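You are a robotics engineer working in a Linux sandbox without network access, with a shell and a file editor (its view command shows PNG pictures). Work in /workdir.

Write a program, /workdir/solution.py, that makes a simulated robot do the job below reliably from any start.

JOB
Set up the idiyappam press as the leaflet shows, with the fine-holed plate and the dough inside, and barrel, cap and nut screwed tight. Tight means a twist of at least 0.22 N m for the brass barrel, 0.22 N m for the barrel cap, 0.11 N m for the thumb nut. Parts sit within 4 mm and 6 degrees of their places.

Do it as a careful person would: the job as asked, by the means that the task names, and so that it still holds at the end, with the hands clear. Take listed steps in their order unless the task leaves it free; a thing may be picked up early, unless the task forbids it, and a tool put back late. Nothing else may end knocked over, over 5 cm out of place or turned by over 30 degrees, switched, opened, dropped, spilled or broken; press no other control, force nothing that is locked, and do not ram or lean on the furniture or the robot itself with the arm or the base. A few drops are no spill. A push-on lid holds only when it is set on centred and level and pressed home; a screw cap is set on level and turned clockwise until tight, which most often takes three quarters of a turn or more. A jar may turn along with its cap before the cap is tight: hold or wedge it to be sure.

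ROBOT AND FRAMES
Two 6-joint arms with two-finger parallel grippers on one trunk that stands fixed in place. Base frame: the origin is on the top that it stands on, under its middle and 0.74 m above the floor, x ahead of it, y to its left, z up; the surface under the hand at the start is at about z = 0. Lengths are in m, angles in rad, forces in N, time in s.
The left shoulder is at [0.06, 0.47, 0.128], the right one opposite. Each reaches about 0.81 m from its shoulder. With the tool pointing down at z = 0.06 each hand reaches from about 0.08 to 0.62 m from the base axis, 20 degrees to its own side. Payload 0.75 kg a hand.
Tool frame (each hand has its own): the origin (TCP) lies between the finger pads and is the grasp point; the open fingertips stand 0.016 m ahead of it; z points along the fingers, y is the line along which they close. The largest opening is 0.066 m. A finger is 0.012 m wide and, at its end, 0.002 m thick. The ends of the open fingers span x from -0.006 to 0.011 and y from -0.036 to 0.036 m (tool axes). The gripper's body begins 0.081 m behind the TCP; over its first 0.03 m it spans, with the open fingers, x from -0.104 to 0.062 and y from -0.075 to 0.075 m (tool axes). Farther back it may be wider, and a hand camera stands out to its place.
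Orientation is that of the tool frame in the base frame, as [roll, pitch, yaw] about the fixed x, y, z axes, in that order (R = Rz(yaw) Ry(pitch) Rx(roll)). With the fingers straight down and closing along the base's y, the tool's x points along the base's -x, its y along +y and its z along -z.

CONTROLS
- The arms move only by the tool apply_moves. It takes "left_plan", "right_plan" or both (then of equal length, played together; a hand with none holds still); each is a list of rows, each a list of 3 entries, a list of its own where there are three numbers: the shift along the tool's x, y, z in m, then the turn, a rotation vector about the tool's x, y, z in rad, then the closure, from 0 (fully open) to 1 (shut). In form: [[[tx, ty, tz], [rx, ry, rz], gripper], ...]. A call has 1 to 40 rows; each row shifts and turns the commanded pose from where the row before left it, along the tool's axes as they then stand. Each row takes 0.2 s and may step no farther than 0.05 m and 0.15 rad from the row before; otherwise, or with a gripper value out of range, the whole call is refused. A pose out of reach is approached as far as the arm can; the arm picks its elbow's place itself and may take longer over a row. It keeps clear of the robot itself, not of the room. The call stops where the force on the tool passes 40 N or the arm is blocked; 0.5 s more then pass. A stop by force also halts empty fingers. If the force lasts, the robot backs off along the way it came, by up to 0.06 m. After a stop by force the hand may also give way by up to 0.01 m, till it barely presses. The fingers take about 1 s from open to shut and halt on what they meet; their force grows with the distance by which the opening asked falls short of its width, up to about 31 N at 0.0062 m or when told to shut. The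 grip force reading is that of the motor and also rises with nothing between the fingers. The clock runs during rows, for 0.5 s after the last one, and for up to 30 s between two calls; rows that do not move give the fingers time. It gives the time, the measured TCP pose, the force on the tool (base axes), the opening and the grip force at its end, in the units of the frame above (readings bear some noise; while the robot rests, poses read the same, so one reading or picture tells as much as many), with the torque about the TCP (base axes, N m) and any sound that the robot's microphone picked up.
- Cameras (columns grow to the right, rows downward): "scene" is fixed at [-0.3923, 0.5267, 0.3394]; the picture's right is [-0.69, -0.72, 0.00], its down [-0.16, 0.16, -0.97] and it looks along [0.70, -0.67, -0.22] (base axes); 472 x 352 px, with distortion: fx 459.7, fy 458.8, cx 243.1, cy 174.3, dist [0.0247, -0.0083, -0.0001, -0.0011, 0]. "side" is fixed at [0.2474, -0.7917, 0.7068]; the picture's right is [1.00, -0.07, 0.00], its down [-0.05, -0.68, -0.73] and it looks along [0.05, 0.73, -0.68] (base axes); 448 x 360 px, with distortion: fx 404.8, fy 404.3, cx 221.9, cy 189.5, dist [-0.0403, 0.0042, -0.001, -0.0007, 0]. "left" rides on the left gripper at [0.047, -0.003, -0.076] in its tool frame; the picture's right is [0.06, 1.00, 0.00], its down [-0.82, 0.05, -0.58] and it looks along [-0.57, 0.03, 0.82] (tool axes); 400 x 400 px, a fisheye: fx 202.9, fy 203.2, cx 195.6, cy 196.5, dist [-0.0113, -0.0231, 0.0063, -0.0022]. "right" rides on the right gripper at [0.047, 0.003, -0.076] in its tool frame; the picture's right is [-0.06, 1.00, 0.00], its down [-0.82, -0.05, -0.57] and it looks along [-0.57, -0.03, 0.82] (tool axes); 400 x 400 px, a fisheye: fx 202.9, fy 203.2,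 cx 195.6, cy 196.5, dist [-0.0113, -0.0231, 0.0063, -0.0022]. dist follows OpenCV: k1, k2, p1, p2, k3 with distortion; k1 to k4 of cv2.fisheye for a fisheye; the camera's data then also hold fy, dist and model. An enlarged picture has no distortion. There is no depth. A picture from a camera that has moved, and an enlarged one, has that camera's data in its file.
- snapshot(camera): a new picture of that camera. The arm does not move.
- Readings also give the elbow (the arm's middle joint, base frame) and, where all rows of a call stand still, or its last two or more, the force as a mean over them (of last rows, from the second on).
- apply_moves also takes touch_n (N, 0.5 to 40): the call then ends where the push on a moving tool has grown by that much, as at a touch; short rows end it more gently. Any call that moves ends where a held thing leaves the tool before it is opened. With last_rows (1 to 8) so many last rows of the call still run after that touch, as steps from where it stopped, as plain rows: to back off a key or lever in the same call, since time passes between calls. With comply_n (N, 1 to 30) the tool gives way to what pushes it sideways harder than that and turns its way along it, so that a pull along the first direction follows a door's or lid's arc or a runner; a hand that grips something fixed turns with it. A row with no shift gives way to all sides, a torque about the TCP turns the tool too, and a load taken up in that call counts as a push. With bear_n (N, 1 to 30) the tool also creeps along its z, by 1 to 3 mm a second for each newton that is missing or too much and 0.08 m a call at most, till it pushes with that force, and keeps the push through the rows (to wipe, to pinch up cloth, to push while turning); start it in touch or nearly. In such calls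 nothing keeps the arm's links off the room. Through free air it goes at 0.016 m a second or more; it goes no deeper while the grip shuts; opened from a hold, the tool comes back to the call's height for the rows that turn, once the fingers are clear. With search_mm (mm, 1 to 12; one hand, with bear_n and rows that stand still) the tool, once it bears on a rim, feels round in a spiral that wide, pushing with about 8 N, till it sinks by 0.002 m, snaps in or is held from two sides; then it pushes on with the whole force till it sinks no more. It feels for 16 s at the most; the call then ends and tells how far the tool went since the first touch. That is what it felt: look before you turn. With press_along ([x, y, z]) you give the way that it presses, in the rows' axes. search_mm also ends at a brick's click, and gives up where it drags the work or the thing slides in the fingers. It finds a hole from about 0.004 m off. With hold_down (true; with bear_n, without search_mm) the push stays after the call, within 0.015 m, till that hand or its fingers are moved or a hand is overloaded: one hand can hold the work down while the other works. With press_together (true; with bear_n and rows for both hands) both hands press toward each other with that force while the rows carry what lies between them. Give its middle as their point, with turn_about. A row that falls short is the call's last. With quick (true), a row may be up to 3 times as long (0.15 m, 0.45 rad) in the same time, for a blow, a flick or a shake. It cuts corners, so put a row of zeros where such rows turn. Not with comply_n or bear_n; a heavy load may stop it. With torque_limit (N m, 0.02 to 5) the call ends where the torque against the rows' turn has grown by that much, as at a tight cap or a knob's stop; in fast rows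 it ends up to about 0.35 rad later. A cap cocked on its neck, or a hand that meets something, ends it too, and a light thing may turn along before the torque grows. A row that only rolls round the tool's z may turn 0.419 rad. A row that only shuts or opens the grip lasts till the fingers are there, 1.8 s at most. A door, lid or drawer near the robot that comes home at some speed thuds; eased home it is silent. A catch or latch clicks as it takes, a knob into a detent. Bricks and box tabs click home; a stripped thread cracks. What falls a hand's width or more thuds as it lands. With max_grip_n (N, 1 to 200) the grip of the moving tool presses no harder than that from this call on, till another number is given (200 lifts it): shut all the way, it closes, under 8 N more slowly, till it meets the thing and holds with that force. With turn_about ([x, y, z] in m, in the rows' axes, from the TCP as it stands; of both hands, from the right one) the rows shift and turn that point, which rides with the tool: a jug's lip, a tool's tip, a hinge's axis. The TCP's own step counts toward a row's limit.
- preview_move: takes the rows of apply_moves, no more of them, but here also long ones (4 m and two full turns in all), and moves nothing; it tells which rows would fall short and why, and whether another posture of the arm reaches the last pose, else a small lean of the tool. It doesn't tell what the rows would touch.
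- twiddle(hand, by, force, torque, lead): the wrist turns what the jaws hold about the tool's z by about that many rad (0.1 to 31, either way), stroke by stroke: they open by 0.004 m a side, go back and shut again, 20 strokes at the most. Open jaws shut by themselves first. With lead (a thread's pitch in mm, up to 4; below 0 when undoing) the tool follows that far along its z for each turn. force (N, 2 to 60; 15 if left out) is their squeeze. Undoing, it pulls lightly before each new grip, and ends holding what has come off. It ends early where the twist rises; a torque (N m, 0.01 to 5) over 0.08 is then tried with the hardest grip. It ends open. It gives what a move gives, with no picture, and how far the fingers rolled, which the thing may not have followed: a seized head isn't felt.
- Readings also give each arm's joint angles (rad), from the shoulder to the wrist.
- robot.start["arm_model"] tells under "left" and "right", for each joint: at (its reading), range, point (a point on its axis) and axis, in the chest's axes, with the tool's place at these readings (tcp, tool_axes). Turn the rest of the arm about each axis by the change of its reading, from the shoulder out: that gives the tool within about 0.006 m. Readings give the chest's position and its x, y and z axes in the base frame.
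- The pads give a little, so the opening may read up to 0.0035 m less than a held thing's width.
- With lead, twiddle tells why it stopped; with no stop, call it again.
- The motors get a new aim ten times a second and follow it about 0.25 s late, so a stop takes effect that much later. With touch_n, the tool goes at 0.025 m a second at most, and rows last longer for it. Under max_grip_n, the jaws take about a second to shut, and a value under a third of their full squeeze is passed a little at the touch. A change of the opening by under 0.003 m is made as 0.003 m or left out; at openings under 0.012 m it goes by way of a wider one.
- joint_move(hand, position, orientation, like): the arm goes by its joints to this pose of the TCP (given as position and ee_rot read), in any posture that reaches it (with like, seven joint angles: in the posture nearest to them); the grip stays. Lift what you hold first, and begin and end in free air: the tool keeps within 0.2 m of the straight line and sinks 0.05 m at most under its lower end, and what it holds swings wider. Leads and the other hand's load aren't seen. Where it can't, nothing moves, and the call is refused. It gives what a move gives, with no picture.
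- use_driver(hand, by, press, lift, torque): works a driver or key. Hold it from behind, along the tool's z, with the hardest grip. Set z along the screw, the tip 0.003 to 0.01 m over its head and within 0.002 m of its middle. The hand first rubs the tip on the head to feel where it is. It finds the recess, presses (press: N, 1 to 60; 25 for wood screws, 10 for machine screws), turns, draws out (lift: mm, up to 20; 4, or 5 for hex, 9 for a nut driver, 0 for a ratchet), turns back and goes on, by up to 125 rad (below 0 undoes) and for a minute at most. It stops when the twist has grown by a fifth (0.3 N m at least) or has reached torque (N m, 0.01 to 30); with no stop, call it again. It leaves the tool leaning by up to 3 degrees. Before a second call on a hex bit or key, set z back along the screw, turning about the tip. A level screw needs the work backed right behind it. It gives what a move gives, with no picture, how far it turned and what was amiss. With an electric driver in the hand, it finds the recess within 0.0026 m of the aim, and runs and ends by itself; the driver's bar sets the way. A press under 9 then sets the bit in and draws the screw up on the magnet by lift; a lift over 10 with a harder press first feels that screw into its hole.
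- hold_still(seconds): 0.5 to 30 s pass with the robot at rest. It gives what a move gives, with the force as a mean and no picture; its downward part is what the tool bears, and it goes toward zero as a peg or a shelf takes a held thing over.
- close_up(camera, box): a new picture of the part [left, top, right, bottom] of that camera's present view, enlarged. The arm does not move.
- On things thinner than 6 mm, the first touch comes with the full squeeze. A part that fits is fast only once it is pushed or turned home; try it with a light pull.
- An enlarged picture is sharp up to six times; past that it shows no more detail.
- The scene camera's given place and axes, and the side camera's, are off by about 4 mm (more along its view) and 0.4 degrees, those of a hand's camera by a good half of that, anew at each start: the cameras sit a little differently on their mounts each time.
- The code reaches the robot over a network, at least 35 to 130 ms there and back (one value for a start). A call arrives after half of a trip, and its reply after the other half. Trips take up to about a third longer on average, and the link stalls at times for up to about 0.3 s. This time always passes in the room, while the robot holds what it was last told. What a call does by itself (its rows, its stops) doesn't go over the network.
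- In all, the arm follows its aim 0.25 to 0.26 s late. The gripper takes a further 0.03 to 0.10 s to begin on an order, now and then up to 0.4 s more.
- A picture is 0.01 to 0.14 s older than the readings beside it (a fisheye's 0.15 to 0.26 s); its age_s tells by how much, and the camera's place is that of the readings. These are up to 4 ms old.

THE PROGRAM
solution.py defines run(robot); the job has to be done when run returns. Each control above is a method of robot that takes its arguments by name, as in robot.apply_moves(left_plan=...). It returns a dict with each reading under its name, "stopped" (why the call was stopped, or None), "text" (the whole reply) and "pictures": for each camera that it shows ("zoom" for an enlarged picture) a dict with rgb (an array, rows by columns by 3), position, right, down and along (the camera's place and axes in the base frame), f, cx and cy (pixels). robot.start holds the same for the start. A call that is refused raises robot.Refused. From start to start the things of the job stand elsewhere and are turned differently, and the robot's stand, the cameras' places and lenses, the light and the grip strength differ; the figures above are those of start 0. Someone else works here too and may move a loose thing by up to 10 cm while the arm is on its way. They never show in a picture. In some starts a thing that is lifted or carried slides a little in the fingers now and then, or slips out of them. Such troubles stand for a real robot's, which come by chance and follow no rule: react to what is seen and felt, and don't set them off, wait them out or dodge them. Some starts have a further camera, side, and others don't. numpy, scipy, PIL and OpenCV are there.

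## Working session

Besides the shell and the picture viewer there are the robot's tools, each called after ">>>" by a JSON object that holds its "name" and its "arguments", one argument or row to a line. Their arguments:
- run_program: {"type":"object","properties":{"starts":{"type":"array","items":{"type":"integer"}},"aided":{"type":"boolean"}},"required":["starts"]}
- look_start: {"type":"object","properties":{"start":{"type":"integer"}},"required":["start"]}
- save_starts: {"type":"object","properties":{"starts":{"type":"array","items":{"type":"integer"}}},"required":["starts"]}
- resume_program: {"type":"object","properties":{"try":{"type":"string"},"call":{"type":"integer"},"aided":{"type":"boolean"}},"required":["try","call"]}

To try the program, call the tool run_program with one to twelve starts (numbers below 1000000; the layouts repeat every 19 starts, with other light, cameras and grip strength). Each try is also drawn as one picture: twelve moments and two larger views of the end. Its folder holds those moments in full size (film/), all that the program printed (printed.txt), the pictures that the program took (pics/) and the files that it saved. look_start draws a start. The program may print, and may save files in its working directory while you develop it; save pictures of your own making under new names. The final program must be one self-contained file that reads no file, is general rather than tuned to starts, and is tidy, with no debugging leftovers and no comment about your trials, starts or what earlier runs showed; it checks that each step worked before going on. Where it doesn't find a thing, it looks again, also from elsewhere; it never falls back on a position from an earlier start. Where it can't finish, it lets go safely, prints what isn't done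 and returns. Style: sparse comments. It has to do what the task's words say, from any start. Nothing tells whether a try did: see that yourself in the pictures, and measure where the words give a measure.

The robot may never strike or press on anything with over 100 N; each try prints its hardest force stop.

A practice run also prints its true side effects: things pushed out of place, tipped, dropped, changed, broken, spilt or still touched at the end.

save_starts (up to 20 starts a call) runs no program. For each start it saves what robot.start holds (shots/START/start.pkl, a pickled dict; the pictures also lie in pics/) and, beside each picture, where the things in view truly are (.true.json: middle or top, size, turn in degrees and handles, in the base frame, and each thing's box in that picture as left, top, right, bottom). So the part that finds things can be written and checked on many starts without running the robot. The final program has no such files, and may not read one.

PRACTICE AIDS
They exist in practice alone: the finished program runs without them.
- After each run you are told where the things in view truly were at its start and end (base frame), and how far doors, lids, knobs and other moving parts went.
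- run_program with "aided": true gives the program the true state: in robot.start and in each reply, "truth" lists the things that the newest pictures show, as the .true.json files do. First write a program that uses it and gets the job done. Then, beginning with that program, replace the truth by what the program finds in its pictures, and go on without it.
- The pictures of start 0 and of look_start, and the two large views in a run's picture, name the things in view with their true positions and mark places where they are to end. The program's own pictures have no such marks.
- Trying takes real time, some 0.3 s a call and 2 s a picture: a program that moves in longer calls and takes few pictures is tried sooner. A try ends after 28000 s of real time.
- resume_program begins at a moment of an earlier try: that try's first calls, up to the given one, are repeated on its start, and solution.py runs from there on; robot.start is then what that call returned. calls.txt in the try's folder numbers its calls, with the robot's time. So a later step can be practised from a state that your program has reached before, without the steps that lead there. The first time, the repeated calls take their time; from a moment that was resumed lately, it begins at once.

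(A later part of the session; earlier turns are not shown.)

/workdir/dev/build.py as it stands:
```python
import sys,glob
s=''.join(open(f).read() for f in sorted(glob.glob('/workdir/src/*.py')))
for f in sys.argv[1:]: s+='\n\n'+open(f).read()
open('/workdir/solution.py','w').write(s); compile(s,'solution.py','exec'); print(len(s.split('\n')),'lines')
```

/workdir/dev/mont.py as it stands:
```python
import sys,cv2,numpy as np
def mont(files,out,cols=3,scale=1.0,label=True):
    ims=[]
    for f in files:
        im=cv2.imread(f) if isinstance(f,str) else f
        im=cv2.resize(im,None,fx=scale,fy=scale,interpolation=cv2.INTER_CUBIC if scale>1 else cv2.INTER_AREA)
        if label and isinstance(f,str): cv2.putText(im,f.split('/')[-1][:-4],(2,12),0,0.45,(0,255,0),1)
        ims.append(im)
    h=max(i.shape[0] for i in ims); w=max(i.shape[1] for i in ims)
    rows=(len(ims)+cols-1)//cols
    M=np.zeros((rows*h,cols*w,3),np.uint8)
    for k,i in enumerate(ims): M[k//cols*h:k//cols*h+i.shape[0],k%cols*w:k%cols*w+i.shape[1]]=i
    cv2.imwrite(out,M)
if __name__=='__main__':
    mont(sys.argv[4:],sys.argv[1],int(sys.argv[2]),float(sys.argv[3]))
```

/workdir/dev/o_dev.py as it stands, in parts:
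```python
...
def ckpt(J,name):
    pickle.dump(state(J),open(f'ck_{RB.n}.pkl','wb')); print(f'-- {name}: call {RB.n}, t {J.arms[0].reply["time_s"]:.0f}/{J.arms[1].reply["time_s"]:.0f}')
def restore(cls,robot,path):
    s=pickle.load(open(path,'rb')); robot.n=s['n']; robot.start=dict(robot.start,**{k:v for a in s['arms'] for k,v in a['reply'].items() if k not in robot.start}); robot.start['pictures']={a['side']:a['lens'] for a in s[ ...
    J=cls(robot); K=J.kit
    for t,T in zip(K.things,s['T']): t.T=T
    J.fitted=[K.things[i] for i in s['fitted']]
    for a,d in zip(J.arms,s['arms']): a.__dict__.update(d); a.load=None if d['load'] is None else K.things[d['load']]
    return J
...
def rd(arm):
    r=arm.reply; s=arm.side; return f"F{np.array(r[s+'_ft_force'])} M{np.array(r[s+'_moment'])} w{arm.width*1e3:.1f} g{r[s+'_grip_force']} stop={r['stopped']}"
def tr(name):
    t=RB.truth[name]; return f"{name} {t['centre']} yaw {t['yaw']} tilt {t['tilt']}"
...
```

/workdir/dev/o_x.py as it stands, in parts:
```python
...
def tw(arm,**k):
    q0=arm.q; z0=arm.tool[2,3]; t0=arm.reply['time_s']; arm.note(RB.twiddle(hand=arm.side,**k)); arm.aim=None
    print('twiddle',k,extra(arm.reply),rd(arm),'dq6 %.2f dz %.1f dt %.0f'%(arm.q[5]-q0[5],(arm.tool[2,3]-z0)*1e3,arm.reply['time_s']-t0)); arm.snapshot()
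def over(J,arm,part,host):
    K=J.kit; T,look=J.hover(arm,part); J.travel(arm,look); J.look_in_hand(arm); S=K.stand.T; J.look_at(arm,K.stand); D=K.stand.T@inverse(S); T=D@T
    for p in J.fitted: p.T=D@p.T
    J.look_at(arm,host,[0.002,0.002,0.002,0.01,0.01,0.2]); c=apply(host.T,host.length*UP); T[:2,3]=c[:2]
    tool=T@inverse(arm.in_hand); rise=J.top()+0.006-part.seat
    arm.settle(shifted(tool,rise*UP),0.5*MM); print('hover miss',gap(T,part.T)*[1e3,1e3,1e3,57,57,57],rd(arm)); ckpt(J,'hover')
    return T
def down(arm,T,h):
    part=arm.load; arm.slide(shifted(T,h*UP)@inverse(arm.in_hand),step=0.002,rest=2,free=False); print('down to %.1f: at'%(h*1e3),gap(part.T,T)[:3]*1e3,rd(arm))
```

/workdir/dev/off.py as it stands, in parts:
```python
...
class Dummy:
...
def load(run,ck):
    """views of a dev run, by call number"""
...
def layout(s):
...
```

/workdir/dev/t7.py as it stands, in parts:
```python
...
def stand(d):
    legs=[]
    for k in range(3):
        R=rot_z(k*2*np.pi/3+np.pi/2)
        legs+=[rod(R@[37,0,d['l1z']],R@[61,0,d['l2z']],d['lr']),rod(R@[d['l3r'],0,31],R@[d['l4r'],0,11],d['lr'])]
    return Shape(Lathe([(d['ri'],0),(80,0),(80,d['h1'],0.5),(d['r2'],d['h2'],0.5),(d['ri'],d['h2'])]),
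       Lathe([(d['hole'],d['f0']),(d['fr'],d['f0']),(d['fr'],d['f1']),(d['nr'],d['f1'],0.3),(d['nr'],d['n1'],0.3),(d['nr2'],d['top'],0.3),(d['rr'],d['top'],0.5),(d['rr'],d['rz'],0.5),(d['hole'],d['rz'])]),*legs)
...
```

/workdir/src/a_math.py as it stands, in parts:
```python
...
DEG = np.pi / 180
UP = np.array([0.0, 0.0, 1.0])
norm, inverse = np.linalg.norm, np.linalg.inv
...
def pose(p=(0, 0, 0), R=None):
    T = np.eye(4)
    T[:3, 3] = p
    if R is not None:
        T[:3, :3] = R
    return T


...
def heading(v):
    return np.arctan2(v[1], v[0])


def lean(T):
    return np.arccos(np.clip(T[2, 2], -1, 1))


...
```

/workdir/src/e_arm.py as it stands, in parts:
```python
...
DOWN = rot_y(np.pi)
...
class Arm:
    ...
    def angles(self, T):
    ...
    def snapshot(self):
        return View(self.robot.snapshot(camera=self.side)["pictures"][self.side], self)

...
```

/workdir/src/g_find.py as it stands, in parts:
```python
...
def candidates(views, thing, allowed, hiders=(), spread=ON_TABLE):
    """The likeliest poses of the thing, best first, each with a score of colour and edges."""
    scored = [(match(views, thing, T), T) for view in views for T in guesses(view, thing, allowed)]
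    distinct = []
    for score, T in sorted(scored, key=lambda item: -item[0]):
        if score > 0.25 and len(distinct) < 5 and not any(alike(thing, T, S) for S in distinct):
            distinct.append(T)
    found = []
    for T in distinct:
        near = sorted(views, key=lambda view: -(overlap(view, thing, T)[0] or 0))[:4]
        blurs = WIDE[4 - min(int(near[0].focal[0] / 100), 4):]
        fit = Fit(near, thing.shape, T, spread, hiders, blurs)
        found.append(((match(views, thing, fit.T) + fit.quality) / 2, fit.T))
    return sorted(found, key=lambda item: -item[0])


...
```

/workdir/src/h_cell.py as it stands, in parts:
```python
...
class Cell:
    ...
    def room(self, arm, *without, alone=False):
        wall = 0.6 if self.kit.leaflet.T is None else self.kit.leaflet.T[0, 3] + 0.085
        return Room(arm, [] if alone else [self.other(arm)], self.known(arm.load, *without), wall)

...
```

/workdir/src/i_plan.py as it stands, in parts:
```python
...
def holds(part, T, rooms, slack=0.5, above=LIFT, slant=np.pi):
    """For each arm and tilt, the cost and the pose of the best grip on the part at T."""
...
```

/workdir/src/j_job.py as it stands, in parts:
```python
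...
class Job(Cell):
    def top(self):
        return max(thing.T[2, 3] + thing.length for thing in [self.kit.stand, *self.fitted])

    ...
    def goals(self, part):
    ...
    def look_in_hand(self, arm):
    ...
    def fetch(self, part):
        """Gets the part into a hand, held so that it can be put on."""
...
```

>>> {"name": "resume_program", "arguments": {
  "try": "024_start0",
  "call": 213,
  "aided": true
}}

```text
start 0: the program ran to its end; ended at 560 s after 37 calls; force stops 0; side effects: none; picture: runs/025_start0/film.png
truly, at the start (base frame, m): press stand middle [0.288, -0.08, 0.036], turned -119.0 degrees; fine-holed plate middle [0.416, 0.177, 0.026], turned -92.0 degrees; dough roll middle [0.211, 0.283, 0.027], turned -58.0 degrees; brass plunger middle [0.253, -0.29, 0.053], turned 158.0 degrees; cross handle middle [0.437, -0.178, 0.008], turned -89.0 degrees; brass barrel middle [0.24, 0.124, 0.029], turned 37.0 degrees; barrel cap middle [0.287, -0.397, 0.012], turned 59.0 degrees; thumb nut middle [0.536, -0.312, 0.01], turned -102.0 degrees; slotted plate middle [0.413, 0.097, 0.026], turned -62.0 degrees; plate rest middle [0.416, 0.177, 0.011], turned -92.0 degrees; star plate middle [0.418, 0.257, 0.026], turned -92.0 degrees; leaflet middle [0.645, -0.022, 0.133], turned -84.0 degrees; steel saucer middle [0.211, 0.283, 0.006], turned -58.0 degrees
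truly, at the end (base frame, m): press stand middle [0.288, -0.081, 0.036], turned -119.0 degrees; brass plunger middle [0.288, -0.081, 0.173], turned -99.0 degrees; cross handle middle [0.288, -0.081, 0.207], turned -18.0 degrees; brass barrel middle [0.288, -0.081, 0.1], turned -120.0 degrees; barrel cap middle [0.288, -0.081, 0.14], turned -49.0 degrees; thumb nut middle [0.536, -0.312, 0.01], turned -102.0 degrees; slotted plate middle [0.413, 0.097, 0.026], turned -62.0 degrees; steel saucer middle [0.211, 0.283, 0.006], turned -58.0 degrees; star plate middle [0.418, 0.257, 0.026], turned -92.0 degrees; plate rest middle [0.416, 0.177, 0.011], turned -92.0 degrees; leaflet middle [0.645, -0.022, 0.133], turned -84.0 degrees; steel canister middle [0.69, 0.52, 0.068], turned -76.0 degrees
 look cap q0.73 d [-0.1 -0.3  1.2  0.2  0.  -0.5] err [ 2.2 -0.9  0.8] #216
 look plunger q0.73 d [-0.5 -0.8  0.3 -0.3  0.3  6.7] err [ 2.2 -1.7  0.8] #217
hop handle right tilt 0 None
 look handle q0.83 d [ 1.1  0.5 -0.4 -0.1  0.1  0.1] err [ 2.3 -1.1 -0.4] #220
 look handle q0.83 d [ 0.3 -0.2 -0.4  0.  -0.1 -0.1] err [ 2.6 -1.3 -0.8] #222
 grip miss [-0.1  0.1 -0.1 -0.1  0.1  0.1]
 look handle q0.81 d [ 0.1  0.2 -0.2  0.1  0.  -0. ] err [ 2.7 -1.  -1.1] #225
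 hand handle q0.79 d [ 0.2  0.1  0.2 -0.2  0.2 -0. ] err [ 2.5 -0.8 -0.6] #228
F[ 0.5  1.1 -3.8] M[ 0.08 -0.18  0.  ] w23.3 g30.9 stop=None [ 2.45 -0.2  19.89] [-0. -0. -1.]
 hand handle q0.79 d [-0.  -0.1  0.1 -0.2  0.   0.1] err [ 3.2 -0.7  1.2] #230
 look stand q0.78 d [ 0.4 -0.3  0.2  0.1  0.  -0.5] err [ 1.7 -0.8  0.3] #231
 look plunger q0.78 d [ 0.3  1.   1.   0.2 -0.5 -4.8] err [ 2.4 -1.6  2.1] #232
hover miss [  0.42  -0.35 -34.39   0.15   0.01  -0.11] F[-3.1 -6.9 -3. ] M[ 0.13 -0.13 -0.03] w23.3 g30.9 stop=None
-- hover: call 238, t 372/546
 hand handle q0.80 d [-0.   0.   0.1  0.2  0.  -0. ] err [ 3.3 -1.5  0.2] #239
down to 20.0: at [-0.82 -0.44 20.41] F[4.4 6.6 2.5] M[-0.14  0.09 -0.01] w23.3 g31.4 stop=None
down to 12.0: at [-0.64 -0.5  11.94] F[4.6 7.3 1.1] M[-0.13  0.14  0.05] w23.3 g30.9 stop=None
down to 6.0: at [ 0.55 -0.2   4.83] F[-2.2 -3.3 -1.9] M[ 0.17 -0.01  0.02] w23.3 g31.2 stop=None
down to 1.0: at [-0.04 -0.37 -0.09] F[0.8 1.4 2. ] M[-0.03 -0.01 -0.02] w23.3 g31.2 stop=None
down to -2.0: at [ 0.44  0.42 -1.47] F[3.4 5.8 3.1] M[-0.16  0.09 -0.03] w23.3 g31.3 stop=None
 hand handle q0.76 d [ 0.2  0.1 -0.4  0.3  0.3  0. ] err [ 3.4 -0.5 -0.1] #245
cross handle [0.288, -0.082, 0.205] yaw 4.0 tilt 0 brass plunger [0.288, -0.081, 0.171] yaw -89.0 tilt 0
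-- handle on: call 245, t 372/555
F[4.2 8.1 2.9] M[-0.08  0.04  0.05] w23.3 g30.8 stop=None
cross handle [0.288, -0.082, 0.204] yaw -19.0 tilt 0 brass plunger [0.288, -0.082, 0.171] yaw -99.0 tilt 1 barrel cap [0.288, -0.081, 0.14] yaw -49.0 tilt 0
 look handle q0.81 d [ 0.5  0.7  2.2 -1.3  0.6  0.9] err [ 3.6 -1.6  0. ] #250
cross handle [0.288, -0.081, 0.207] yaw -18.0 tilt 0
-- handle: call 250, t 372/560
```

```bash
cd /workdir; head -8 runs/025_start0/printed.txt; python3 dev/mont.py /tmp/m.png 4 0.9 runs/025_start0/v*.png
```

```text
 look cap q0.73 d [-0.1 -0.3  1.2  0.2  0.  -0.5] err [ 2.2 -0.9  0.8] #216
 look plunger q0.73 d [-0.5 -0.8  0.3 -0.3  0.3  6.7] err [ 2.2 -1.7  0.8] #217
hop handle right tilt 0 None
 look handle q0.83 d [ 1.1  0.5 -0.4 -0.1  0.1  0.1] err [ 2.3 -1.1 -0.4] #220
 look handle q0.83 d [ 0.3 -0.2 -0.4  0.  -0.1 -0.1] err [ 2.6 -1.3 -0.8] #222
 grip miss [-0.1  0.1 -0.1 -0.1  0.1  0.1]
 look handle q0.81 d [ 0.1  0.2 -0.2  0.1  0.  -0. ] err [ 2.7 -1.  -1.1] #225
 hand handle q0.79 d [ 0.2  0.1  0.2 -0.2  0.2 -0. ] err [ 2.5 -0.8 -0.6] #228
```

View /tmp/m.png

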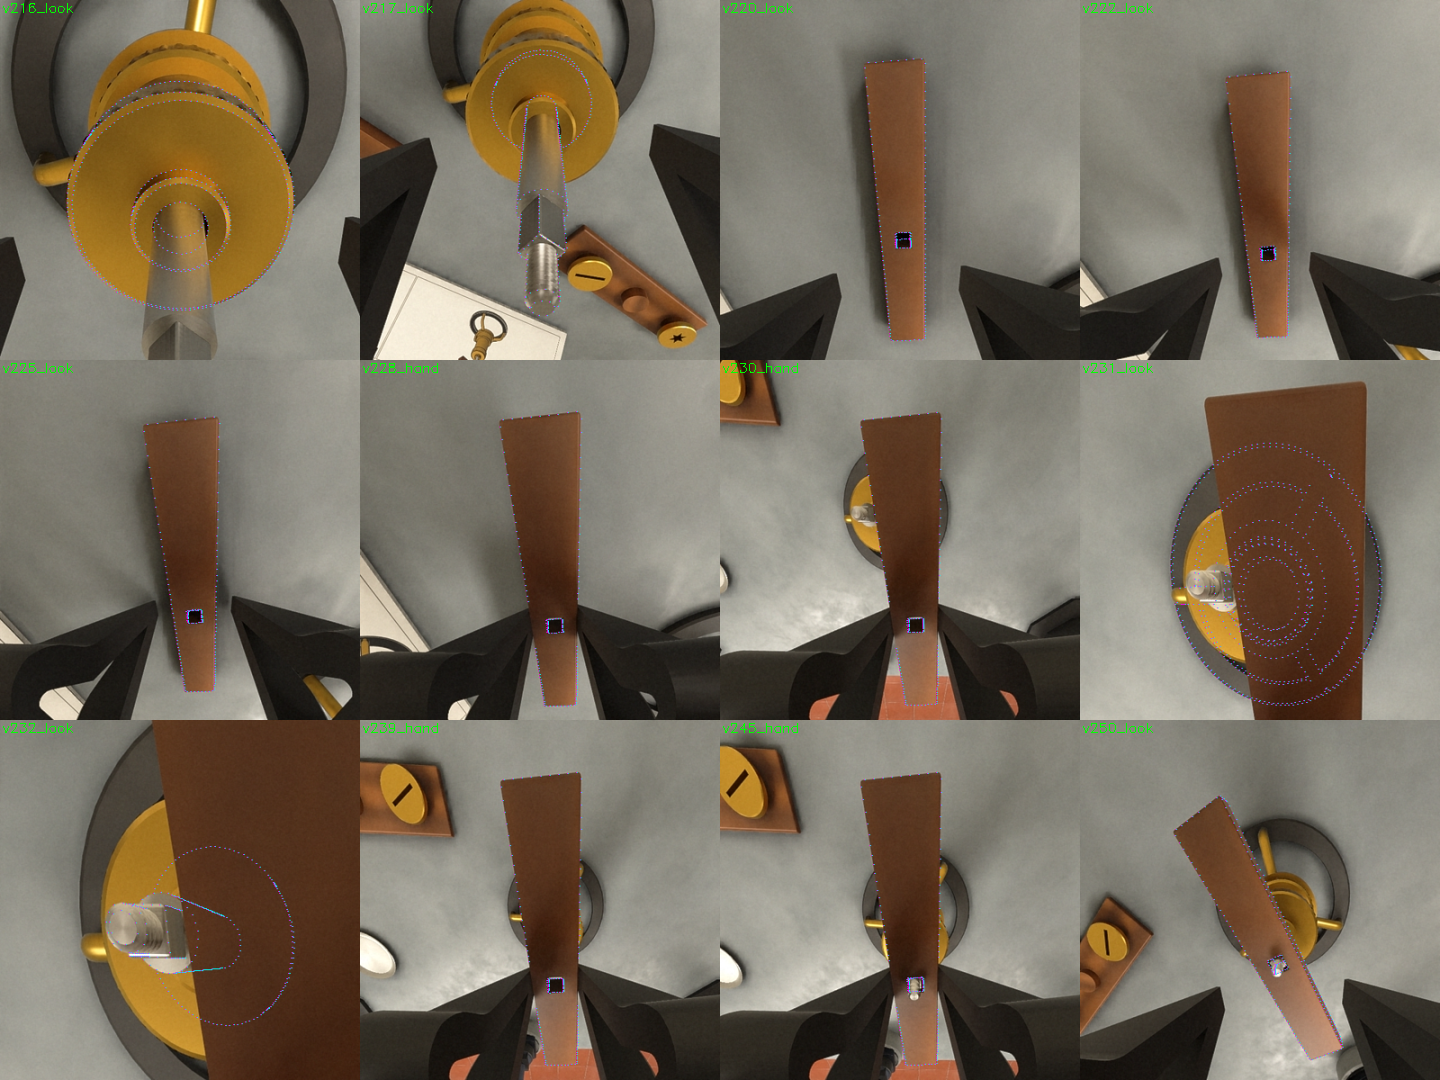

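```bash
cd /workdir; cat > dev/o_e.py <<'E'
def go(robot):
    J=restore(Job,robot,'/workdir/runs/025_start0/ck_250.pkl'); K=J.kit
    part=K.nut; arm=J.fetch(part); print(rd(arm),arm.in_hand[:3,3]*1e3,arm.in_hand[:3,2]); T=over(J,arm,part,K.plunger)
    for h in (0.012,0.009,0.006,0.004): down(arm,T,h); arm.snapshot(); print(tr('thumb nut'),tr('brass plunger'))
    J.look_in_hand(arm); ckpt(J,'nut on')
    arm.load=arm.in_hand=None
    for i in range(2):
        tw(arm,by=6.28,force=15,torque=0.17,lead=1); print(tr('thumb nut'),tr('brass plunger'),tr('cross handle'))
        if 'rose' in str(arm.reply['stopped']): break
E
python3 dev/build.py dev/o_dev.py dev/o_x.py dev/o_e.py
```

```text
1407 lines
```

>>> {"name": "resume_program", "arguments": {
  "try": "025_start0",
  "call": 250,
  "aided": true
}}

```text
start 0: the program ran to its end; ended at 560 s after 0 calls; force stops 0; side effects: none; picture: runs/026_start0/film.png
truly, at the start (base frame, m): press stand middle [0.288, -0.08, 0.036], turned -119.0 degrees; fine-holed plate middle [0.416, 0.177, 0.026], turned -92.0 degrees; dough roll middle [0.211, 0.283, 0.027], turned -58.0 degrees; brass plunger middle [0.253, -0.29, 0.053], turned 158.0 degrees; cross handle middle [0.437, -0.178, 0.008], turned -89.0 degrees; brass barrel middle [0.24, 0.124, 0.029], turned 37.0 degrees; barrel cap middle [0.287, -0.397, 0.012], turned 59.0 degrees; thumb nut middle [0.536, -0.312, 0.01], turned -102.0 degrees; slotted plate middle [0.413, 0.097, 0.026], turned -62.0 degrees; plate rest middle [0.416, 0.177, 0.011], turned -92.0 degrees; star plate middle [0.418, 0.257, 0.026], turned -92.0 degrees; leaflet middle [0.645, -0.022, 0.133], turned -84.0 degrees; steel saucer middle [0.211, 0.283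, 0.006], turned -58.0 degrees
truly, at the end (base frame, m): press stand middle [0.288, -0.081, 0.036], turned -119.0 degrees; brass plunger middle [0.288, -0.081, 0.173], turned -99.0 degrees; cross handle middle [0.288, -0.081, 0.207], turned -18.0 degrees; brass barrel middle [0.288, -0.081, 0.1], turned -120.0 degrees; barrel cap middle [0.288, -0.081, 0.14], turned -49.0 degrees; thumb nut middle [0.536, -0.312, 0.01], turned -102.0 degrees; slotted plate middle [0.413, 0.097, 0.026], turned -62.0 degrees; steel saucer middle [0.211, 0.283, 0.006], turned -58.0 degrees; star plate middle [0.418, 0.257, 0.026], turned -92.0 degrees; plate rest middle [0.416, 0.177, 0.011], turned -92.0 degrees; leaflet middle [0.645, -0.022, 0.133], turned -84.0 degrees; steel canister middle [0.69, 0.52, 0.068], turned -76.0 degrees
Traceback (most recent call last):
  File "solution.py", line 1355, in run
    try: go(RB)
         ~~^^^^
  File "solution.py", line 1400, in go
    part=K.nut; arm=J.fetch(part); print(rd(arm),arm.in_hand[:3,3]*1e3,arm.in_hand[:3,2]); T=over(J,arm,part,K.plunger)
                    ~~~~~~~^^^^^^
  File "solution.py", line 1271, in fetch
    arm, G, stop = next_hop(part, self.goals(part), rooms)
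                   ~~~~~~~~^^^^^^^^^^^^^^^^^^^^^^^^^^^^^^^
  File "solution.py", line 1180, in next_hop
    raise Trouble(f"neither hand can take the {part.name}")
<run_path>.Trouble: neither hand can take the nut
```

```bash
cd /workdir; head -12 runs/026_start0/printed.txt; python3 dev/mont.py /tmp/m.png 4 0.9 runs/026_start0/v*.png
```

```text
Traceback (most recent call last):
  File "solution.py", line 1355, in run
    try: go(RB)
         ~~^^^^
  File "solution.py", line 1400, in go
    part=K.nut; arm=J.fetch(part); print(rd(arm),arm.in_hand[:3,3]*1e3,arm.in_hand[:3,2]); T=over(J,arm,part,K.plunger)
                    ~~~~~~~^^^^^^
  File "solution.py", line 1271, in fetch
    arm, G, stop = next_hop(part, self.goals(part), rooms)
                   ~~~~~~~~^^^^^^^^^^^^^^^^^^^^^^^^^^^^^^^
  File "solution.py", line 1180, in next_hop
    raise Trouble(f"neither hand can take the {part.name}")[ WARN:0@0.011] global loadsave.cpp:275 findDecoder imread_('runs/026_start0/v*.png'): can't open/read file: check file path/integrity
Traceback (most recent call last):
  File "/workdir/dev/mont.py", line 15, in <module>
    mont(sys.argv[4:],sys.argv[1],int(sys.argv[2]),float(sys.argv[3]))
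    ~~~~^^^^^^^^^^^^^^^^^^^^^^^^^^^^^^^^^^^^^^^^^^^^^^^^^^^^^^^^^^^^^^
  File "/workdir/dev/mont.py", line 6, in mont
    im=cv2.resize(im,None,fx=scale,fy=scale,interpolation=cv2.INTER_CUBIC if scale>1 else cv2.INTER_AREA)
cv2.error: OpenCV(4.12.0) /io/opencv/modules/imgproc/src/resize.cpp:4208: error: (-215:Assertion failed) !ssize.empty() in function 'resize'
```

```bash
cd /workdir; cat >> dev/off.py <<'E'
def job_at(ck):
    s=pickle.load(open('/workdir/runs/'+ck,'rb')); J=Job(Dummy(pickle.load(open('/workdir/shots/0/start.pkl','rb')))); K=J.kit
    for t,T in zip(K.things,s['T']): t.T=T
    J.fitted=[K.things[i] for i in s['fitted']]
    for a,d in zip(J.arms,s['arms']): a.__dict__.update(d); a.load=None if d['load'] is None else K.things[d['load']]
    return J
E
cat > dev/t31.py <<'E'
from off import *
J=job_at('025_start0/ck_250.pkl'); K=J.kit
print(J.goals(K.nut), J.top())
rooms=[J.room(a,K.nut,alone=True) for a in J.arms]
print({(k[0].side,round(k[1]/DEG)):round(v[0],2) for k,v in holds(K.nut,K.nut.T,rooms).items()}, K.nut.T)
for a in J.arms: print(norm((K.stand.T[:3,3]-a.shoulder)[:2]), a.offsets, a.angles(pose(K.stand.T[:3,3]+0.24*UP,DOWN)),a.angles(pose(K.stand.T[:3,3]+0.3*UP,DOWN)))
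E
cd dev; python3 t31.py
```

```text
{(<off.Arm object at 0x7fe90053ad50>, np.float64(0.0)): np.float64(0.42153305836004495)} 0.2275628887704046
{('right', 180): np.float64(0.51), ('right', 165): np.float64(0.92), ('right', -165): np.float64(0.89), ('right', -150): np.float64(1.4), ('right', 150): np.float64(1.46), ('right', 135): np.float64(2.09)} [[-0.97  0.22 -0.    0.53]
 [ 0.22  0.97 -0.   -0.31]
 [ 0.   -0.   -1.    0.02]
 [ 0.    0.    0.    1.  ]]
0.5974613794331325 [ 0.    0.01 -0.   -0.01 -0.01 -0.03] [ 1.18  0.89  0.2  -0.    2.05  1.18] [ 1.18  0.82  0.2  -0.    2.13  1.18]
0.45096716979357043 [ 0.    0.    0.   -0.01 -0.02 -0.05] [ 1.04  0.33  1.08 -0.    1.73  1.04] [ 1.04  0.42  0.73 -0.    1.99  1.04]
```

```bash
cd /workdir/dev; cat > t32.py <<'E'
from off import *
for s in range(19):
    J=layout(s); K=J.kit; S=K.stand.T
    print(s,'stand',S[:2,3],'d',[round(norm((S[:3,3]-a.shoulder)[:2]),2) for a in J.arms],'waist',[round(a.sign*heading(S[:3,3]-a.shoulder),2) for a in J.arms],' '.join(f'{p.name[:4]}:{lean(p.T)/DEG:.0f}' for p in K.parts))
E
python3 t32.py | sed 's/np.float64//g'
```

```text
0 stand [ 0.29 -0.08] d [(0.6), (0.45)] waist [(1.18), (1.04)] fine:0 barr:97 doug:0 plun:0 cap:0 hand:0 nut:0
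1 stand [0.23 0.1 ] d [(0.4), (0.6)] waist [(1.13), (1.28)] fine:0 barr:97 doug:0 plun:0 cap:0 hand:0 nut:0
2 stand [ 0.27 -0.09] d [(0.6), (0.43)] waist [(1.22), (1.07)] fine:0 barr:97 doug:0 plun:0 cap:0 hand:0 nut:0
3 stand [0.18 0.  ] d [(0.48), (0.49)] waist [(1.32), (1.32)] fine:0 barr:97 doug:0 plun:0 cap:0 hand:0 nut:0
4 stand [0.23 0.03] d [(0.47), (0.53)] waist [(1.19), (1.24)] fine:0 barr:0 doug:0 plun:0 cap:0 hand:0 nut:0
5 stand [0.19 0.01] d [(0.48), (0.49)] waist [(1.3), (1.31)] fine:0 barr:97 doug:0 plun:0 cap:0 hand:0 nut:0
6 stand [ 0.22 -0.09] d [(0.58), (0.42)] waist [(1.29), (1.17)] fine:0 barr:97 doug:0 plun:0 cap:0 hand:0 nut:0
7 stand [ 0.16 -0.06] d [(0.53), (0.43)] waist [(1.38), (1.33)] fine:0 barr:97 doug:0 plun:0 cap:0 hand:0 nut:0
8 stand [0.28 0.01] d [(0.51), (0.53)] waist [(1.13), (1.15)] fine:0 barr:97 doug:0 plun:0 cap:0 hand:0 nut:0
9 stand [0.16 0.05] d [(0.44), (0.53)] waist [(1.33), (1.38)] fine:0 barr:97 doug:0 plun:0 cap:0 hand:0 nut:0
10 stand [ 0.23 -0.11] d [(0.6), (0.4)] waist [(1.29), (1.14)] fine:0 barr:97 doug:0 plun:0 cap:0 hand:0 nut:0
11 stand [0.2  0.04] d [(0.45), (0.53)] waist [(1.26), (1.3)] fine:0 barr:97 doug:0 plun:0 cap:0 hand:0 nut:0
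12 stand [ 0.26 -0.1 ] d [(0.61), (0.42)] waist [(1.24), (1.08)] fine:0 barr:97 doug:0 plun:0 cap:0 hand:0 nut:0
13 stand [ 0.26 -0.05] d [(0.55), (0.47)] waist [(1.2), (1.13)] fine:0 barr:97 doug:0 plun:0 cap:0 hand:0 nut:0
14 stand [0.29 0.01] d [(0.51), (0.53)] waist [(1.11), (1.13)] fine:0 barr:97 doug:0 plun:0 cap:0 hand:0 nut:0
15 stand [ 0.19 -0.03] d [(0.52), (0.46)] waist [(1.32), (1.29)] fine:0 barr:97 doug:0 plun:0 cap:0 hand:0 nut:0
16 stand [ 0.33 -0.05] d [(0.59), (0.49)] waist [(1.1), (1.0)] fine:0 barr:97 doug:0 plun:0 cap:0 hand:0 nut:0
17 stand [0.33 0.07] d [(0.48), (0.6)] waist [(0.97), (1.1)] fine:0 barr:97 doug:0 plun:0 cap:0 hand:0 nut:0
18 stand [ 0.39 -0.02] d [(0.59), (0.55)] waist [(0.98), (0.93)] fine:0 barr:97 doug:0 plun:0 cap:0 hand:0 nut:0
```

```bash
cd /workdir; python3 - <<'E'
p='src/g_find.py'; s=open(p).read()
s=s.replace("    return sorted(found, key=lambda item: -item[0])","    return sorted(found, key=lambda item: 0.05 * lean(item[1]) - item[0])")
open(p,'w').write(s)
p='dev/o_e.py'; s=open(p).read()
s=s.replace("    part=K.nut;","    K.nut.T=pose(np.r_[K.nut.T[:2,3],0]); part=K.nut;")
open(p,'w').write(s)
E
python3 dev/build.py dev/o_dev.py dev/o_x.py dev/o_e.py
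```

```text
1407 lines
```

>>> {"name": "resume_program", "arguments": {
  "try": "025_start0",
  "call": 250,
  "aided": true
}}

```text
start 0: the program ran to its end; ended at 568 s after 3 calls; force stops 0; side effects: none; picture: runs/027_start0/film.png
truly, at the start (base frame, m): press stand middle [0.288, -0.08, 0.036], turned -119.0 degrees; fine-holed plate middle [0.416, 0.177, 0.026], turned -92.0 degrees; dough roll middle [0.211, 0.283, 0.027], turned -58.0 degrees; brass plunger middle [0.253, -0.29, 0.053], turned 158.0 degrees; cross handle middle [0.437, -0.178, 0.008], turned -89.0 degrees; brass barrel middle [0.24, 0.124, 0.029], turned 37.0 degrees; barrel cap middle [0.287, -0.397, 0.012], turned 59.0 degrees; thumb nut middle [0.536, -0.312, 0.01], turned -102.0 degrees; slotted plate middle [0.413, 0.097, 0.026], turned -62.0 degrees; plate rest middle [0.416, 0.177, 0.011], turned -92.0 degrees; star plate middle [0.418, 0.257, 0.026], turned -92.0 degrees; leaflet middle [0.645, -0.022, 0.133], turned -84.0 degrees; steel saucer middle [0.211, 0.283, 0.006], turned -58.0 degrees
truly, at the end (base frame, m): press stand middle [0.288, -0.081, 0.036], turned -119.0 degrees; brass plunger middle [0.288, -0.081, 0.173], turned -99.0 degrees; cross handle middle [0.288, -0.081, 0.207], turned -18.0 degrees; brass barrel middle [0.288, -0.081, 0.1], turned -120.0 degrees; barrel cap middle [0.288, -0.081, 0.14], turned -49.0 degrees; thumb nut middle [0.536, -0.312, 0.01], turned -102.0 degrees; steel saucer middle [0.211, 0.283, 0.006], turned -58.0 degrees; star plate middle [0.418, 0.257, 0.026], turned -92.0 degrees; plate rest middle [0.416, 0.177, 0.011], turned -92.0 degrees; leaflet middle [0.645, -0.022, 0.133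], turned -84.0 degrees; steel canister middle [0.69, 0.52, 0.068], turned -76.0 degrees
hop nut right tilt 0 None
 look nut q0.00 d [0. 0. 0. 0. 0. 0.] err [-2.6 -2.9 -0.8] #253
Traceback (most recent call last):
  File "solution.py", line 1355, in run
    try: go(RB)
         ~~^^^^
  File "solution.py", line 1400, in go
    K.nut.T=pose(np.r_[K.nut.T[:2,3],0]); part=K.nut; arm=J.fetch(part); print(rd(arm),arm.in_hand[:3,3]*1e3,arm.in_hand[:3,2]); T=over(J,arm,part,K.plunger)
                                                          ~~~~~~~^^^^^^
  File "solution.py", line 1273, in fetch
    self.pick(arm, part, G)
    ~~~~~~~~~^^^^^^^^^^^^^^
  File "solution.py", line 1234, in pick
    raise Trouble(f"the {part.name} is not where it was")
<run_path>.Trouble: the nut is not where it was
```

```bash
cd /workdir; head -12 runs/027_start0/printed.txt; python3 dev/mont.py /tmp/m.png 4 0.9 runs/027_start0/v*.png
```

```text
hop nut right tilt 0 None
 look nut q0.00 d [0. 0. 0. 0. 0. 0.] err [-2.6 -2.9 -0.8] #253
Traceback (most recent call last):
  File "solution.py", line 1355, in run
    try: go(RB)
         ~~^^^^
  File "solution.py", line 1400, in go
    K.nut.T=pose(np.r_[K.nut.T[:2,3],0]); part=K.nut; arm=J.fetch(part); print(rd(arm),arm.in_hand[:3,3]*1e3,arm.in_hand[:3,2]); T=over(J,arm,part,K.plunger)
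                                                          ~~~~~~~^^^^^^
  File "solution.py", line 1273, in fetch
    self.pick(arm, part, G)
    ~~~~~~~~~^^^^^^^^^^^^^^
```

```bash
cd /workdir; python3 dev/mont.py /tmp/m.png 2 1 runs/027_start0/pics/*zoom.png runs/027_start0/film/11*.png; python3 -c "
import pickle
L=pickle.load(open('runs/027_start0/log.pkl','rb'))
for n,k,r in L[-2:]:
    print(n,{a:(b if 'plan' not in a else b[-1]) for a,b in k.items()}); print(r['text'][:1200])
"
```

```text
apply_moves {'right_plan': [[0.0, 0.0, 0.0], [0.0, 0.0, 0.0], 0.23636363636363644]}
time_s: 568.1
left_position: [0.2907, 0.4966, 0.2545]
left_ee_rot: [-3.131, 0.009, -3.108]
left_ft_force: [-0.1, 0.6, -0.6]
left_mean force: [0.12, 0.12, -0.05]
left_moment: [-0.01, -0.02, 0.04]
left_gripper_width: 0.0609
left_grip_force: 0.0
left_joint angles: [-0.124, -0.419, 0.0, 1.897, 0.01, 1.658, -0.091]
left_elbow: [-0.0071, 0.4619, 0.426]
right_position: [0.4218, -0.3937, 0.081]
right_ee_rot: [3.14, -0.02, 2.955]
right_ft_force: [0.3, 0.8, 1.8]
right_mean force: [-0.08, 0.56, 1.68]
right_moment: [0.03, 0.18, -0.01]
right_gripper_width: 0.0504
right_grip_force: 0.0
right_joint angles: [0.202, 0.155, 0.0, 1.88, 0.01, 1.124, 0.384]
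right_elbow: [0.163, -0.4488, 0.415]
right joints allow a turn about the tool's z of: [2.618, -3.316]
chest position: [0.0001, -0.0001, 0.1279]
chest axes: [[1.0, 0.0, 0.0], [0.0, 1.0, 0.0], [0.0, 0.0, 1.0]]
close_up {'camera': 'right', 'box': [264, 200, 312, 249]}
6.18 times; it has an f, cx and cy of its own
```

View /tmp/m.png

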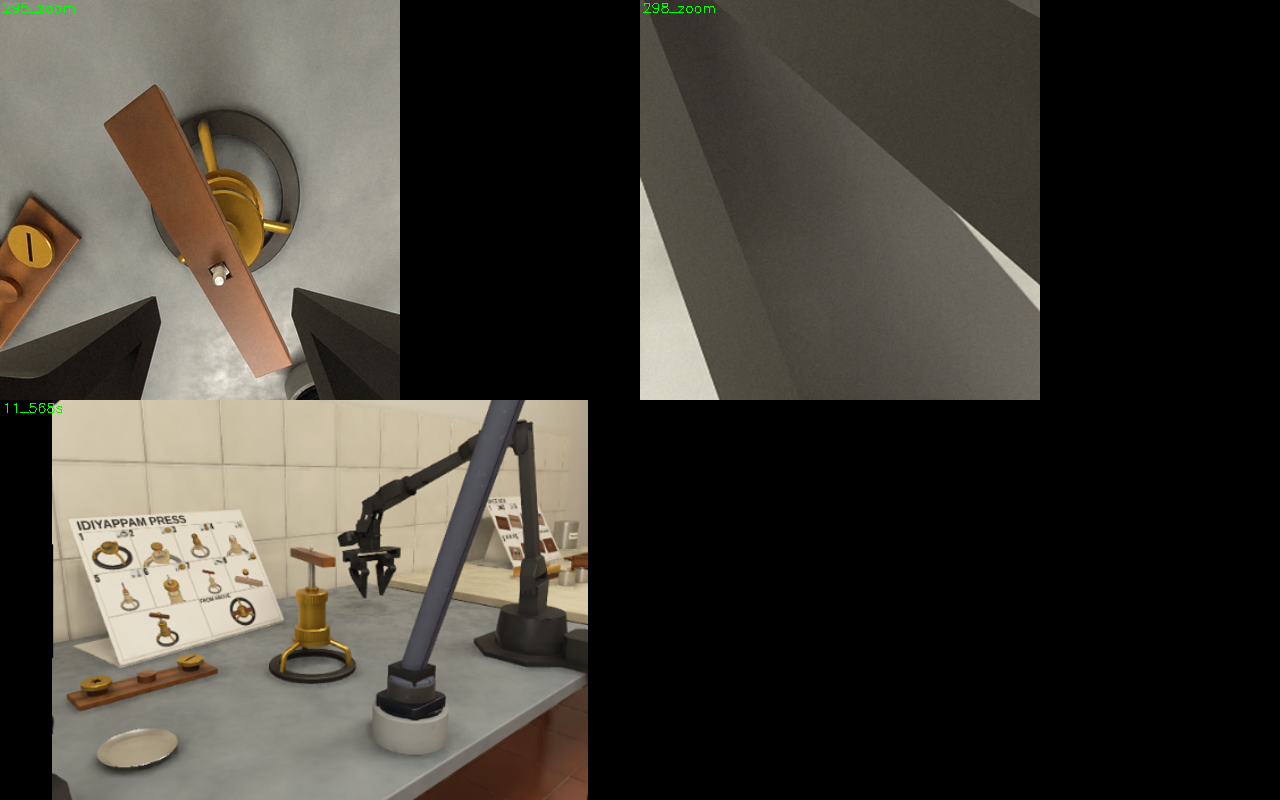

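```bash
cd /workdir; python3 - <<'E'
p='dev/o_e.py'; s=open(p).read()
s=s.replace("    K.nut.T=pose(","    J.arms[1].aim=None; K.nut.T=pose(")
open(p,'w').write(s)
E
python3 dev/build.py dev/o_dev.py dev/o_x.py dev/o_e.py
```

```text
1407 lines
```

>>> {"name": "resume_program", "arguments": {
  "try": "025_start0",
  "call": 250,
  "aided": true
}}

```text
start 0: the program ran to its end; ended at 740 s after 36 calls; force stops 0; side effects: none; picture: runs/028_start0/film.png
truly, at the start (base frame, m): press stand middle [0.288, -0.08, 0.036], turned -119.0 degrees; fine-holed plate middle [0.416, 0.177, 0.026], turned -92.0 degrees; dough roll middle [0.211, 0.283, 0.027], turned -58.0 degrees; brass plunger middle [0.253, -0.29, 0.053], turned 158.0 degrees; cross handle middle [0.437, -0.178, 0.008], turned -89.0 degrees; brass barrel middle [0.24, 0.124, 0.029], turned 37.0 degrees; barrel cap middle [0.287, -0.397, 0.012], turned 59.0 degrees; thumb nut middle [0.536, -0.312, 0.01], turned -102.0 degrees; slotted plate middle [0.413, 0.097, 0.026], turned -62.0 degrees; plate rest middle [0.416, 0.177, 0.011], turned -92.0 degrees; star plate middle [0.418, 0.257, 0.026], turned -92.0 degrees; leaflet middle [0.645, -0.022, 0.133], turned -84.0 degrees; steel saucer middle [0.211, 0.283, 0.006], turned -58.0 degrees
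truly, at the end (base frame, m): press stand middle [0.288, -0.081, 0.036], turned -119.0 degrees; brass plunger middle [0.288, -0.081, 0.17], turned 6.0 degrees; cross handle middle [0.288, -0.081, 0.204], turned 88.0 degrees; brass barrel middle [0.288, -0.081, 0.1], turned -120.0 degrees; barrel cap middle [0.288, -0.081, 0.14], turned -49.0 degrees; thumb nut middle [0.288, -0.081, 0.227], turned -88.0 degrees; slotted plate middle [0.413, 0.097, 0.026], turned -62.0 degrees; steel saucer middle [0.211, 0.283, 0.006], turned -58.0 degrees; star plate middle [0.418, 0.257, 0.026], turned -92.0 degrees; plate rest middle [0.416, 0.177, 0.011], turned -92.0 degrees; leaflet middle [0.645, -0.022, 0.133], turned -84.0 degrees; steel canister middle [0.69, 0.52, 0.068], turned -76.0 degrees
hop nut right tilt 0 None
 look nut q0.69 d [ 5.1  1.9 -0.6  0.6  0.4  0.2] err [ 2.6 -1.1 -1.4] #254
 look nut q0.68 d [ 0.  -0.4 -0.4 -0.4 -0.1  1.5] err [ 2.6 -1.4 -1.8] #256
 grip miss [ 0.4  0.1  0.9  0.  -0.1  0.1]
 look nut q0.69 d [-0.2  0.1  0.4  0.3 -0.1 -0.8] err [ 2.4 -1.4 -1.4] #260
 hand nut q0.70 d [ 0.3 -0.   0.5 -0.1 -0.   0. ] err [ 2.3 -1.5 -0.7] #263
F[ 1.7  0.7 -4.5] M[ 0.11 -0.12  0.02] w26.7 g30.8 stop=None [ 0.38 -0.04 18.2 ] [ 0. -0. -1.]
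 hand nut q0.71 d [0.  0.1 0.  0.2 0.  0. ] err [ 2.8 -1.3  1.2] #265
 look stand q0.74 d [-0.1  0.1 -0.1 -0.1 -0.   0.1] err [ 1.5 -0.6  0.2] #266
 look plunger q0.74 d [ 0.5 -0.2  0.5  0.2  0.4 -5.1] err [ 2.9 -1.5  2.4] #267
hover miss [  0.66  -0.52 -18.6   -0.05  -0.18  -0.09] F[3.3 4.9 0.7] M[-0.03 -0.02  0.  ] w26.7 g30.8 stop=None
-- hover: call 273, t 372/592
down to 12.0: at [ 0.66  0.39 12.72] F[4.3 8.2 1.5] M[-0.14  0.11  0.03] w26.7 g30.8 stop=None
thumb nut [0.289, -0.081, 0.236] yaw 51.0 tilt 0 brass plunger [0.288, -0.081, 0.173] yaw -99.0 tilt 0
down to 9.0: at [ 0.25 -0.42 10.52] F[4.3 7.8 1.6] M[-0.18  0.13  0.01] w26.7 g30.9 stop=None
thumb nut [0.288, -0.082, 0.233] yaw 51.0 tilt 0 brass plunger [0.288, -0.081, 0.173] yaw -99.0 tilt 0
down to 6.0: at [-0.6   0.1   7.31] F[3.8 5.6 2. ] M[-0.1   0.05  0.  ] w26.7 g31.3 stop=None
thumb nut [0.288, -0.082, 0.23] yaw 51.0 tilt 0 brass plunger [0.287, -0.082, 0.173] yaw -99.0 tilt 0
down to 4.0: at [-0.69 -0.07  6.81] F[4.5 7.  4.3] M[-0.14  0.1  -0.01] w26.7 g30.8 stop=None
thumb nut [0.287, -0.082, 0.23] yaw 51.0 tilt 0 brass plunger [0.287, -0.082, 0.173] yaw -99.0 tilt 0
 hand nut q0.70 d [-0.1 -0.  -0.1 -0.   0.2  0. ] err [ 3.4 -0.8  0.6] #282
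-- nut on: call 282, t 372/598
twiddle {'by': 6.28, 'force': 15, 'torque': 0.17, 'lead': 1} fingers rolled: 6.283 | strokes: 3 F[3.5 5.6 1.7] M[-0.08  0.09  0.  ] w65.9 g0.0 stop=None dq6 4.54 dz -15.1 dt 49
thumb nut [0.288, -0.081, 0.229] yaw 48.0 tilt 0 brass plunger [0.288, -0.081, 0.173] yaw 7.0 tilt 0 cross handle [0.288, -0.081, 0.206] yaw 89.0 tilt 0
twiddle {'by': 6.28, 'force': 15, 'torque': 0.17, 'lead': 1} fingers rolled: 5.707 | strokes: 6 F[-0.5 -0.5 -2.4] M[ 0.08 -0.13  0.  ] w65.7 g0.0 stop=None dq6 -0.01 dz -9.4 dt 93
thumb nut [0.288, -0.081, 0.227] yaw -88.0 tilt 0 brass plunger [0.288, -0.081, 0.17] yaw 6.0 tilt 0 cross handle [0.288, -0.081, 0.204] yaw 88.0 tilt 0
```

```bash
cd /workdir; head -12 runs/028_start0/printed.txt; python3 dev/mont.py /tmp/m.png 4 0.9 runs/028_start0/v*.png
```

```text
hop nut right tilt 0 None
 look nut q0.69 d [ 5.1  1.9 -0.6  0.6  0.4  0.2] err [ 2.6 -1.1 -1.4] #254
 look nut q0.68 d [ 0.  -0.4 -0.4 -0.4 -0.1  1.5] err [ 2.6 -1.4 -1.8] #256
 grip miss [ 0.4  0.1  0.9  0.  -0.1  0.1]
 look nut q0.69 d [-0.2  0.1  0.4  0.3 -0.1 -0.8] err [ 2.4 -1.4 -1.4] #260
 hand nut q0.70 d [ 0.3 -0.   0.5 -0.1 -0.   0. ] err [ 2.3 -1.5 -0.7] #263
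F[ 1.7  0.7 -4.5] M[ 0.11 -0.12  0.02] w26.7 g30.8 stop=None [ 0.38 -0.04 18.2 ] [ 0. -0. -1.]
 hand nut q0.71 d [0.  0.1 0.  0.2 0.  0. ] err [ 2.8 -1.3  1.2] #265
 look stand q0.74 d [-0.1  0.1 -0.1 -0.1 -0.   0.1] err [ 1.5 -0.6  0.2] #266
 look plunger q0.74 d [ 0.5 -0.2  0.5  0.2  0.4 -5.1] err [ 2.9 -1.5  2.4] #267
hover miss [  0.66  -0.52 -18.6   -0.05  -0.18  -0.09] F[3.3 4.9 0.7] M[-0.03 -0.02  0.  ] w26.7 g30.8 stop=None
-- hover: call 273, t 372/592
```

View /workdir/runs/028_start0/film.png

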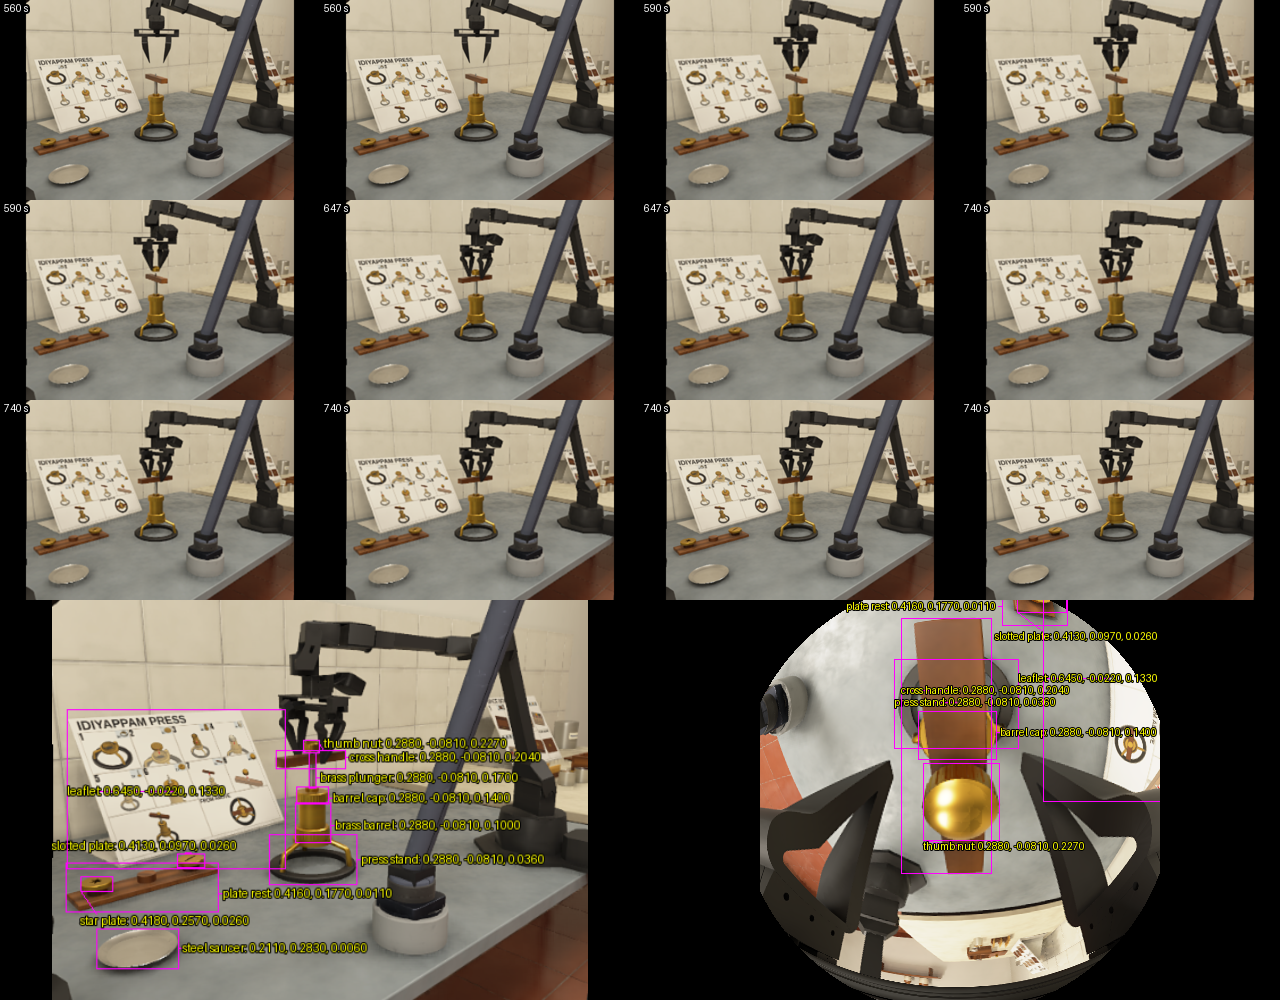

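```bash
cd /workdir; python3 -c "
import pickle
L=pickle.load(open('runs/028_start0/log.pkl','rb'))
for n,k,r in L[-6:]:
    if n in('twiddle','apply_moves'): print(n,{a:(b if 'plan' not in a else b[-1]) for a,b in k.items()}); print('\n'.join(l for l in r['text'].split('\n') if not l.startswith(('left','chest'))))
"; python3 dev/mont.py /tmp/m.png 3 1.2 $(ls runs/028_start0/pics/*right.png | tail -3)
```

```text
twiddle {'hand': 'right', 'by': 6.28, 'force': 15, 'torque': 0.17, 'lead': 1}
time_s: 646.9
right_position: [0.2874, -0.0839, 0.2265]
right_ee_rot: [-3.126, 0.0, 1.457]
right_ft_force: [3.5, 5.6, 1.7]
right_mean force: [3.04, 5.44, 1.57]
right_moment: [-0.08, 0.09, 0.0]
right_gripper_width: 0.0659
right_grip_force: 0.0
right_joint angles: [1.031, 0.319, 0.0, 1.143, 0.016, 1.684, 2.717]
right_elbow: [0.1371, -0.3408, 0.3939]
fingers rolled: 6.283
strokes: 3
twiddle {'hand': 'right', 'by': 6.28, 'force': 15, 'torque': 0.17, 'lead': 1}
time_s: 740.1
right_position: [0.2869, -0.0833, 0.2171]
right_ee_rot: [-3.129, 0.009, 1.473]
right_ft_force: [-0.5, -0.5, -2.4]
right_mean force: [0.17, -0.27, -1.71]
right_moment: [0.08, -0.13, 0.0]
right_gripper_width: 0.0657
right_grip_force: 0.0
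right_joint angles: [1.037, 0.323, 0.0, 1.171, 0.009, 1.66, 2.705]
right_elbow: [0.137, -0.3389, 0.394]
fingers rolled: 5.707
strokes: 6
```

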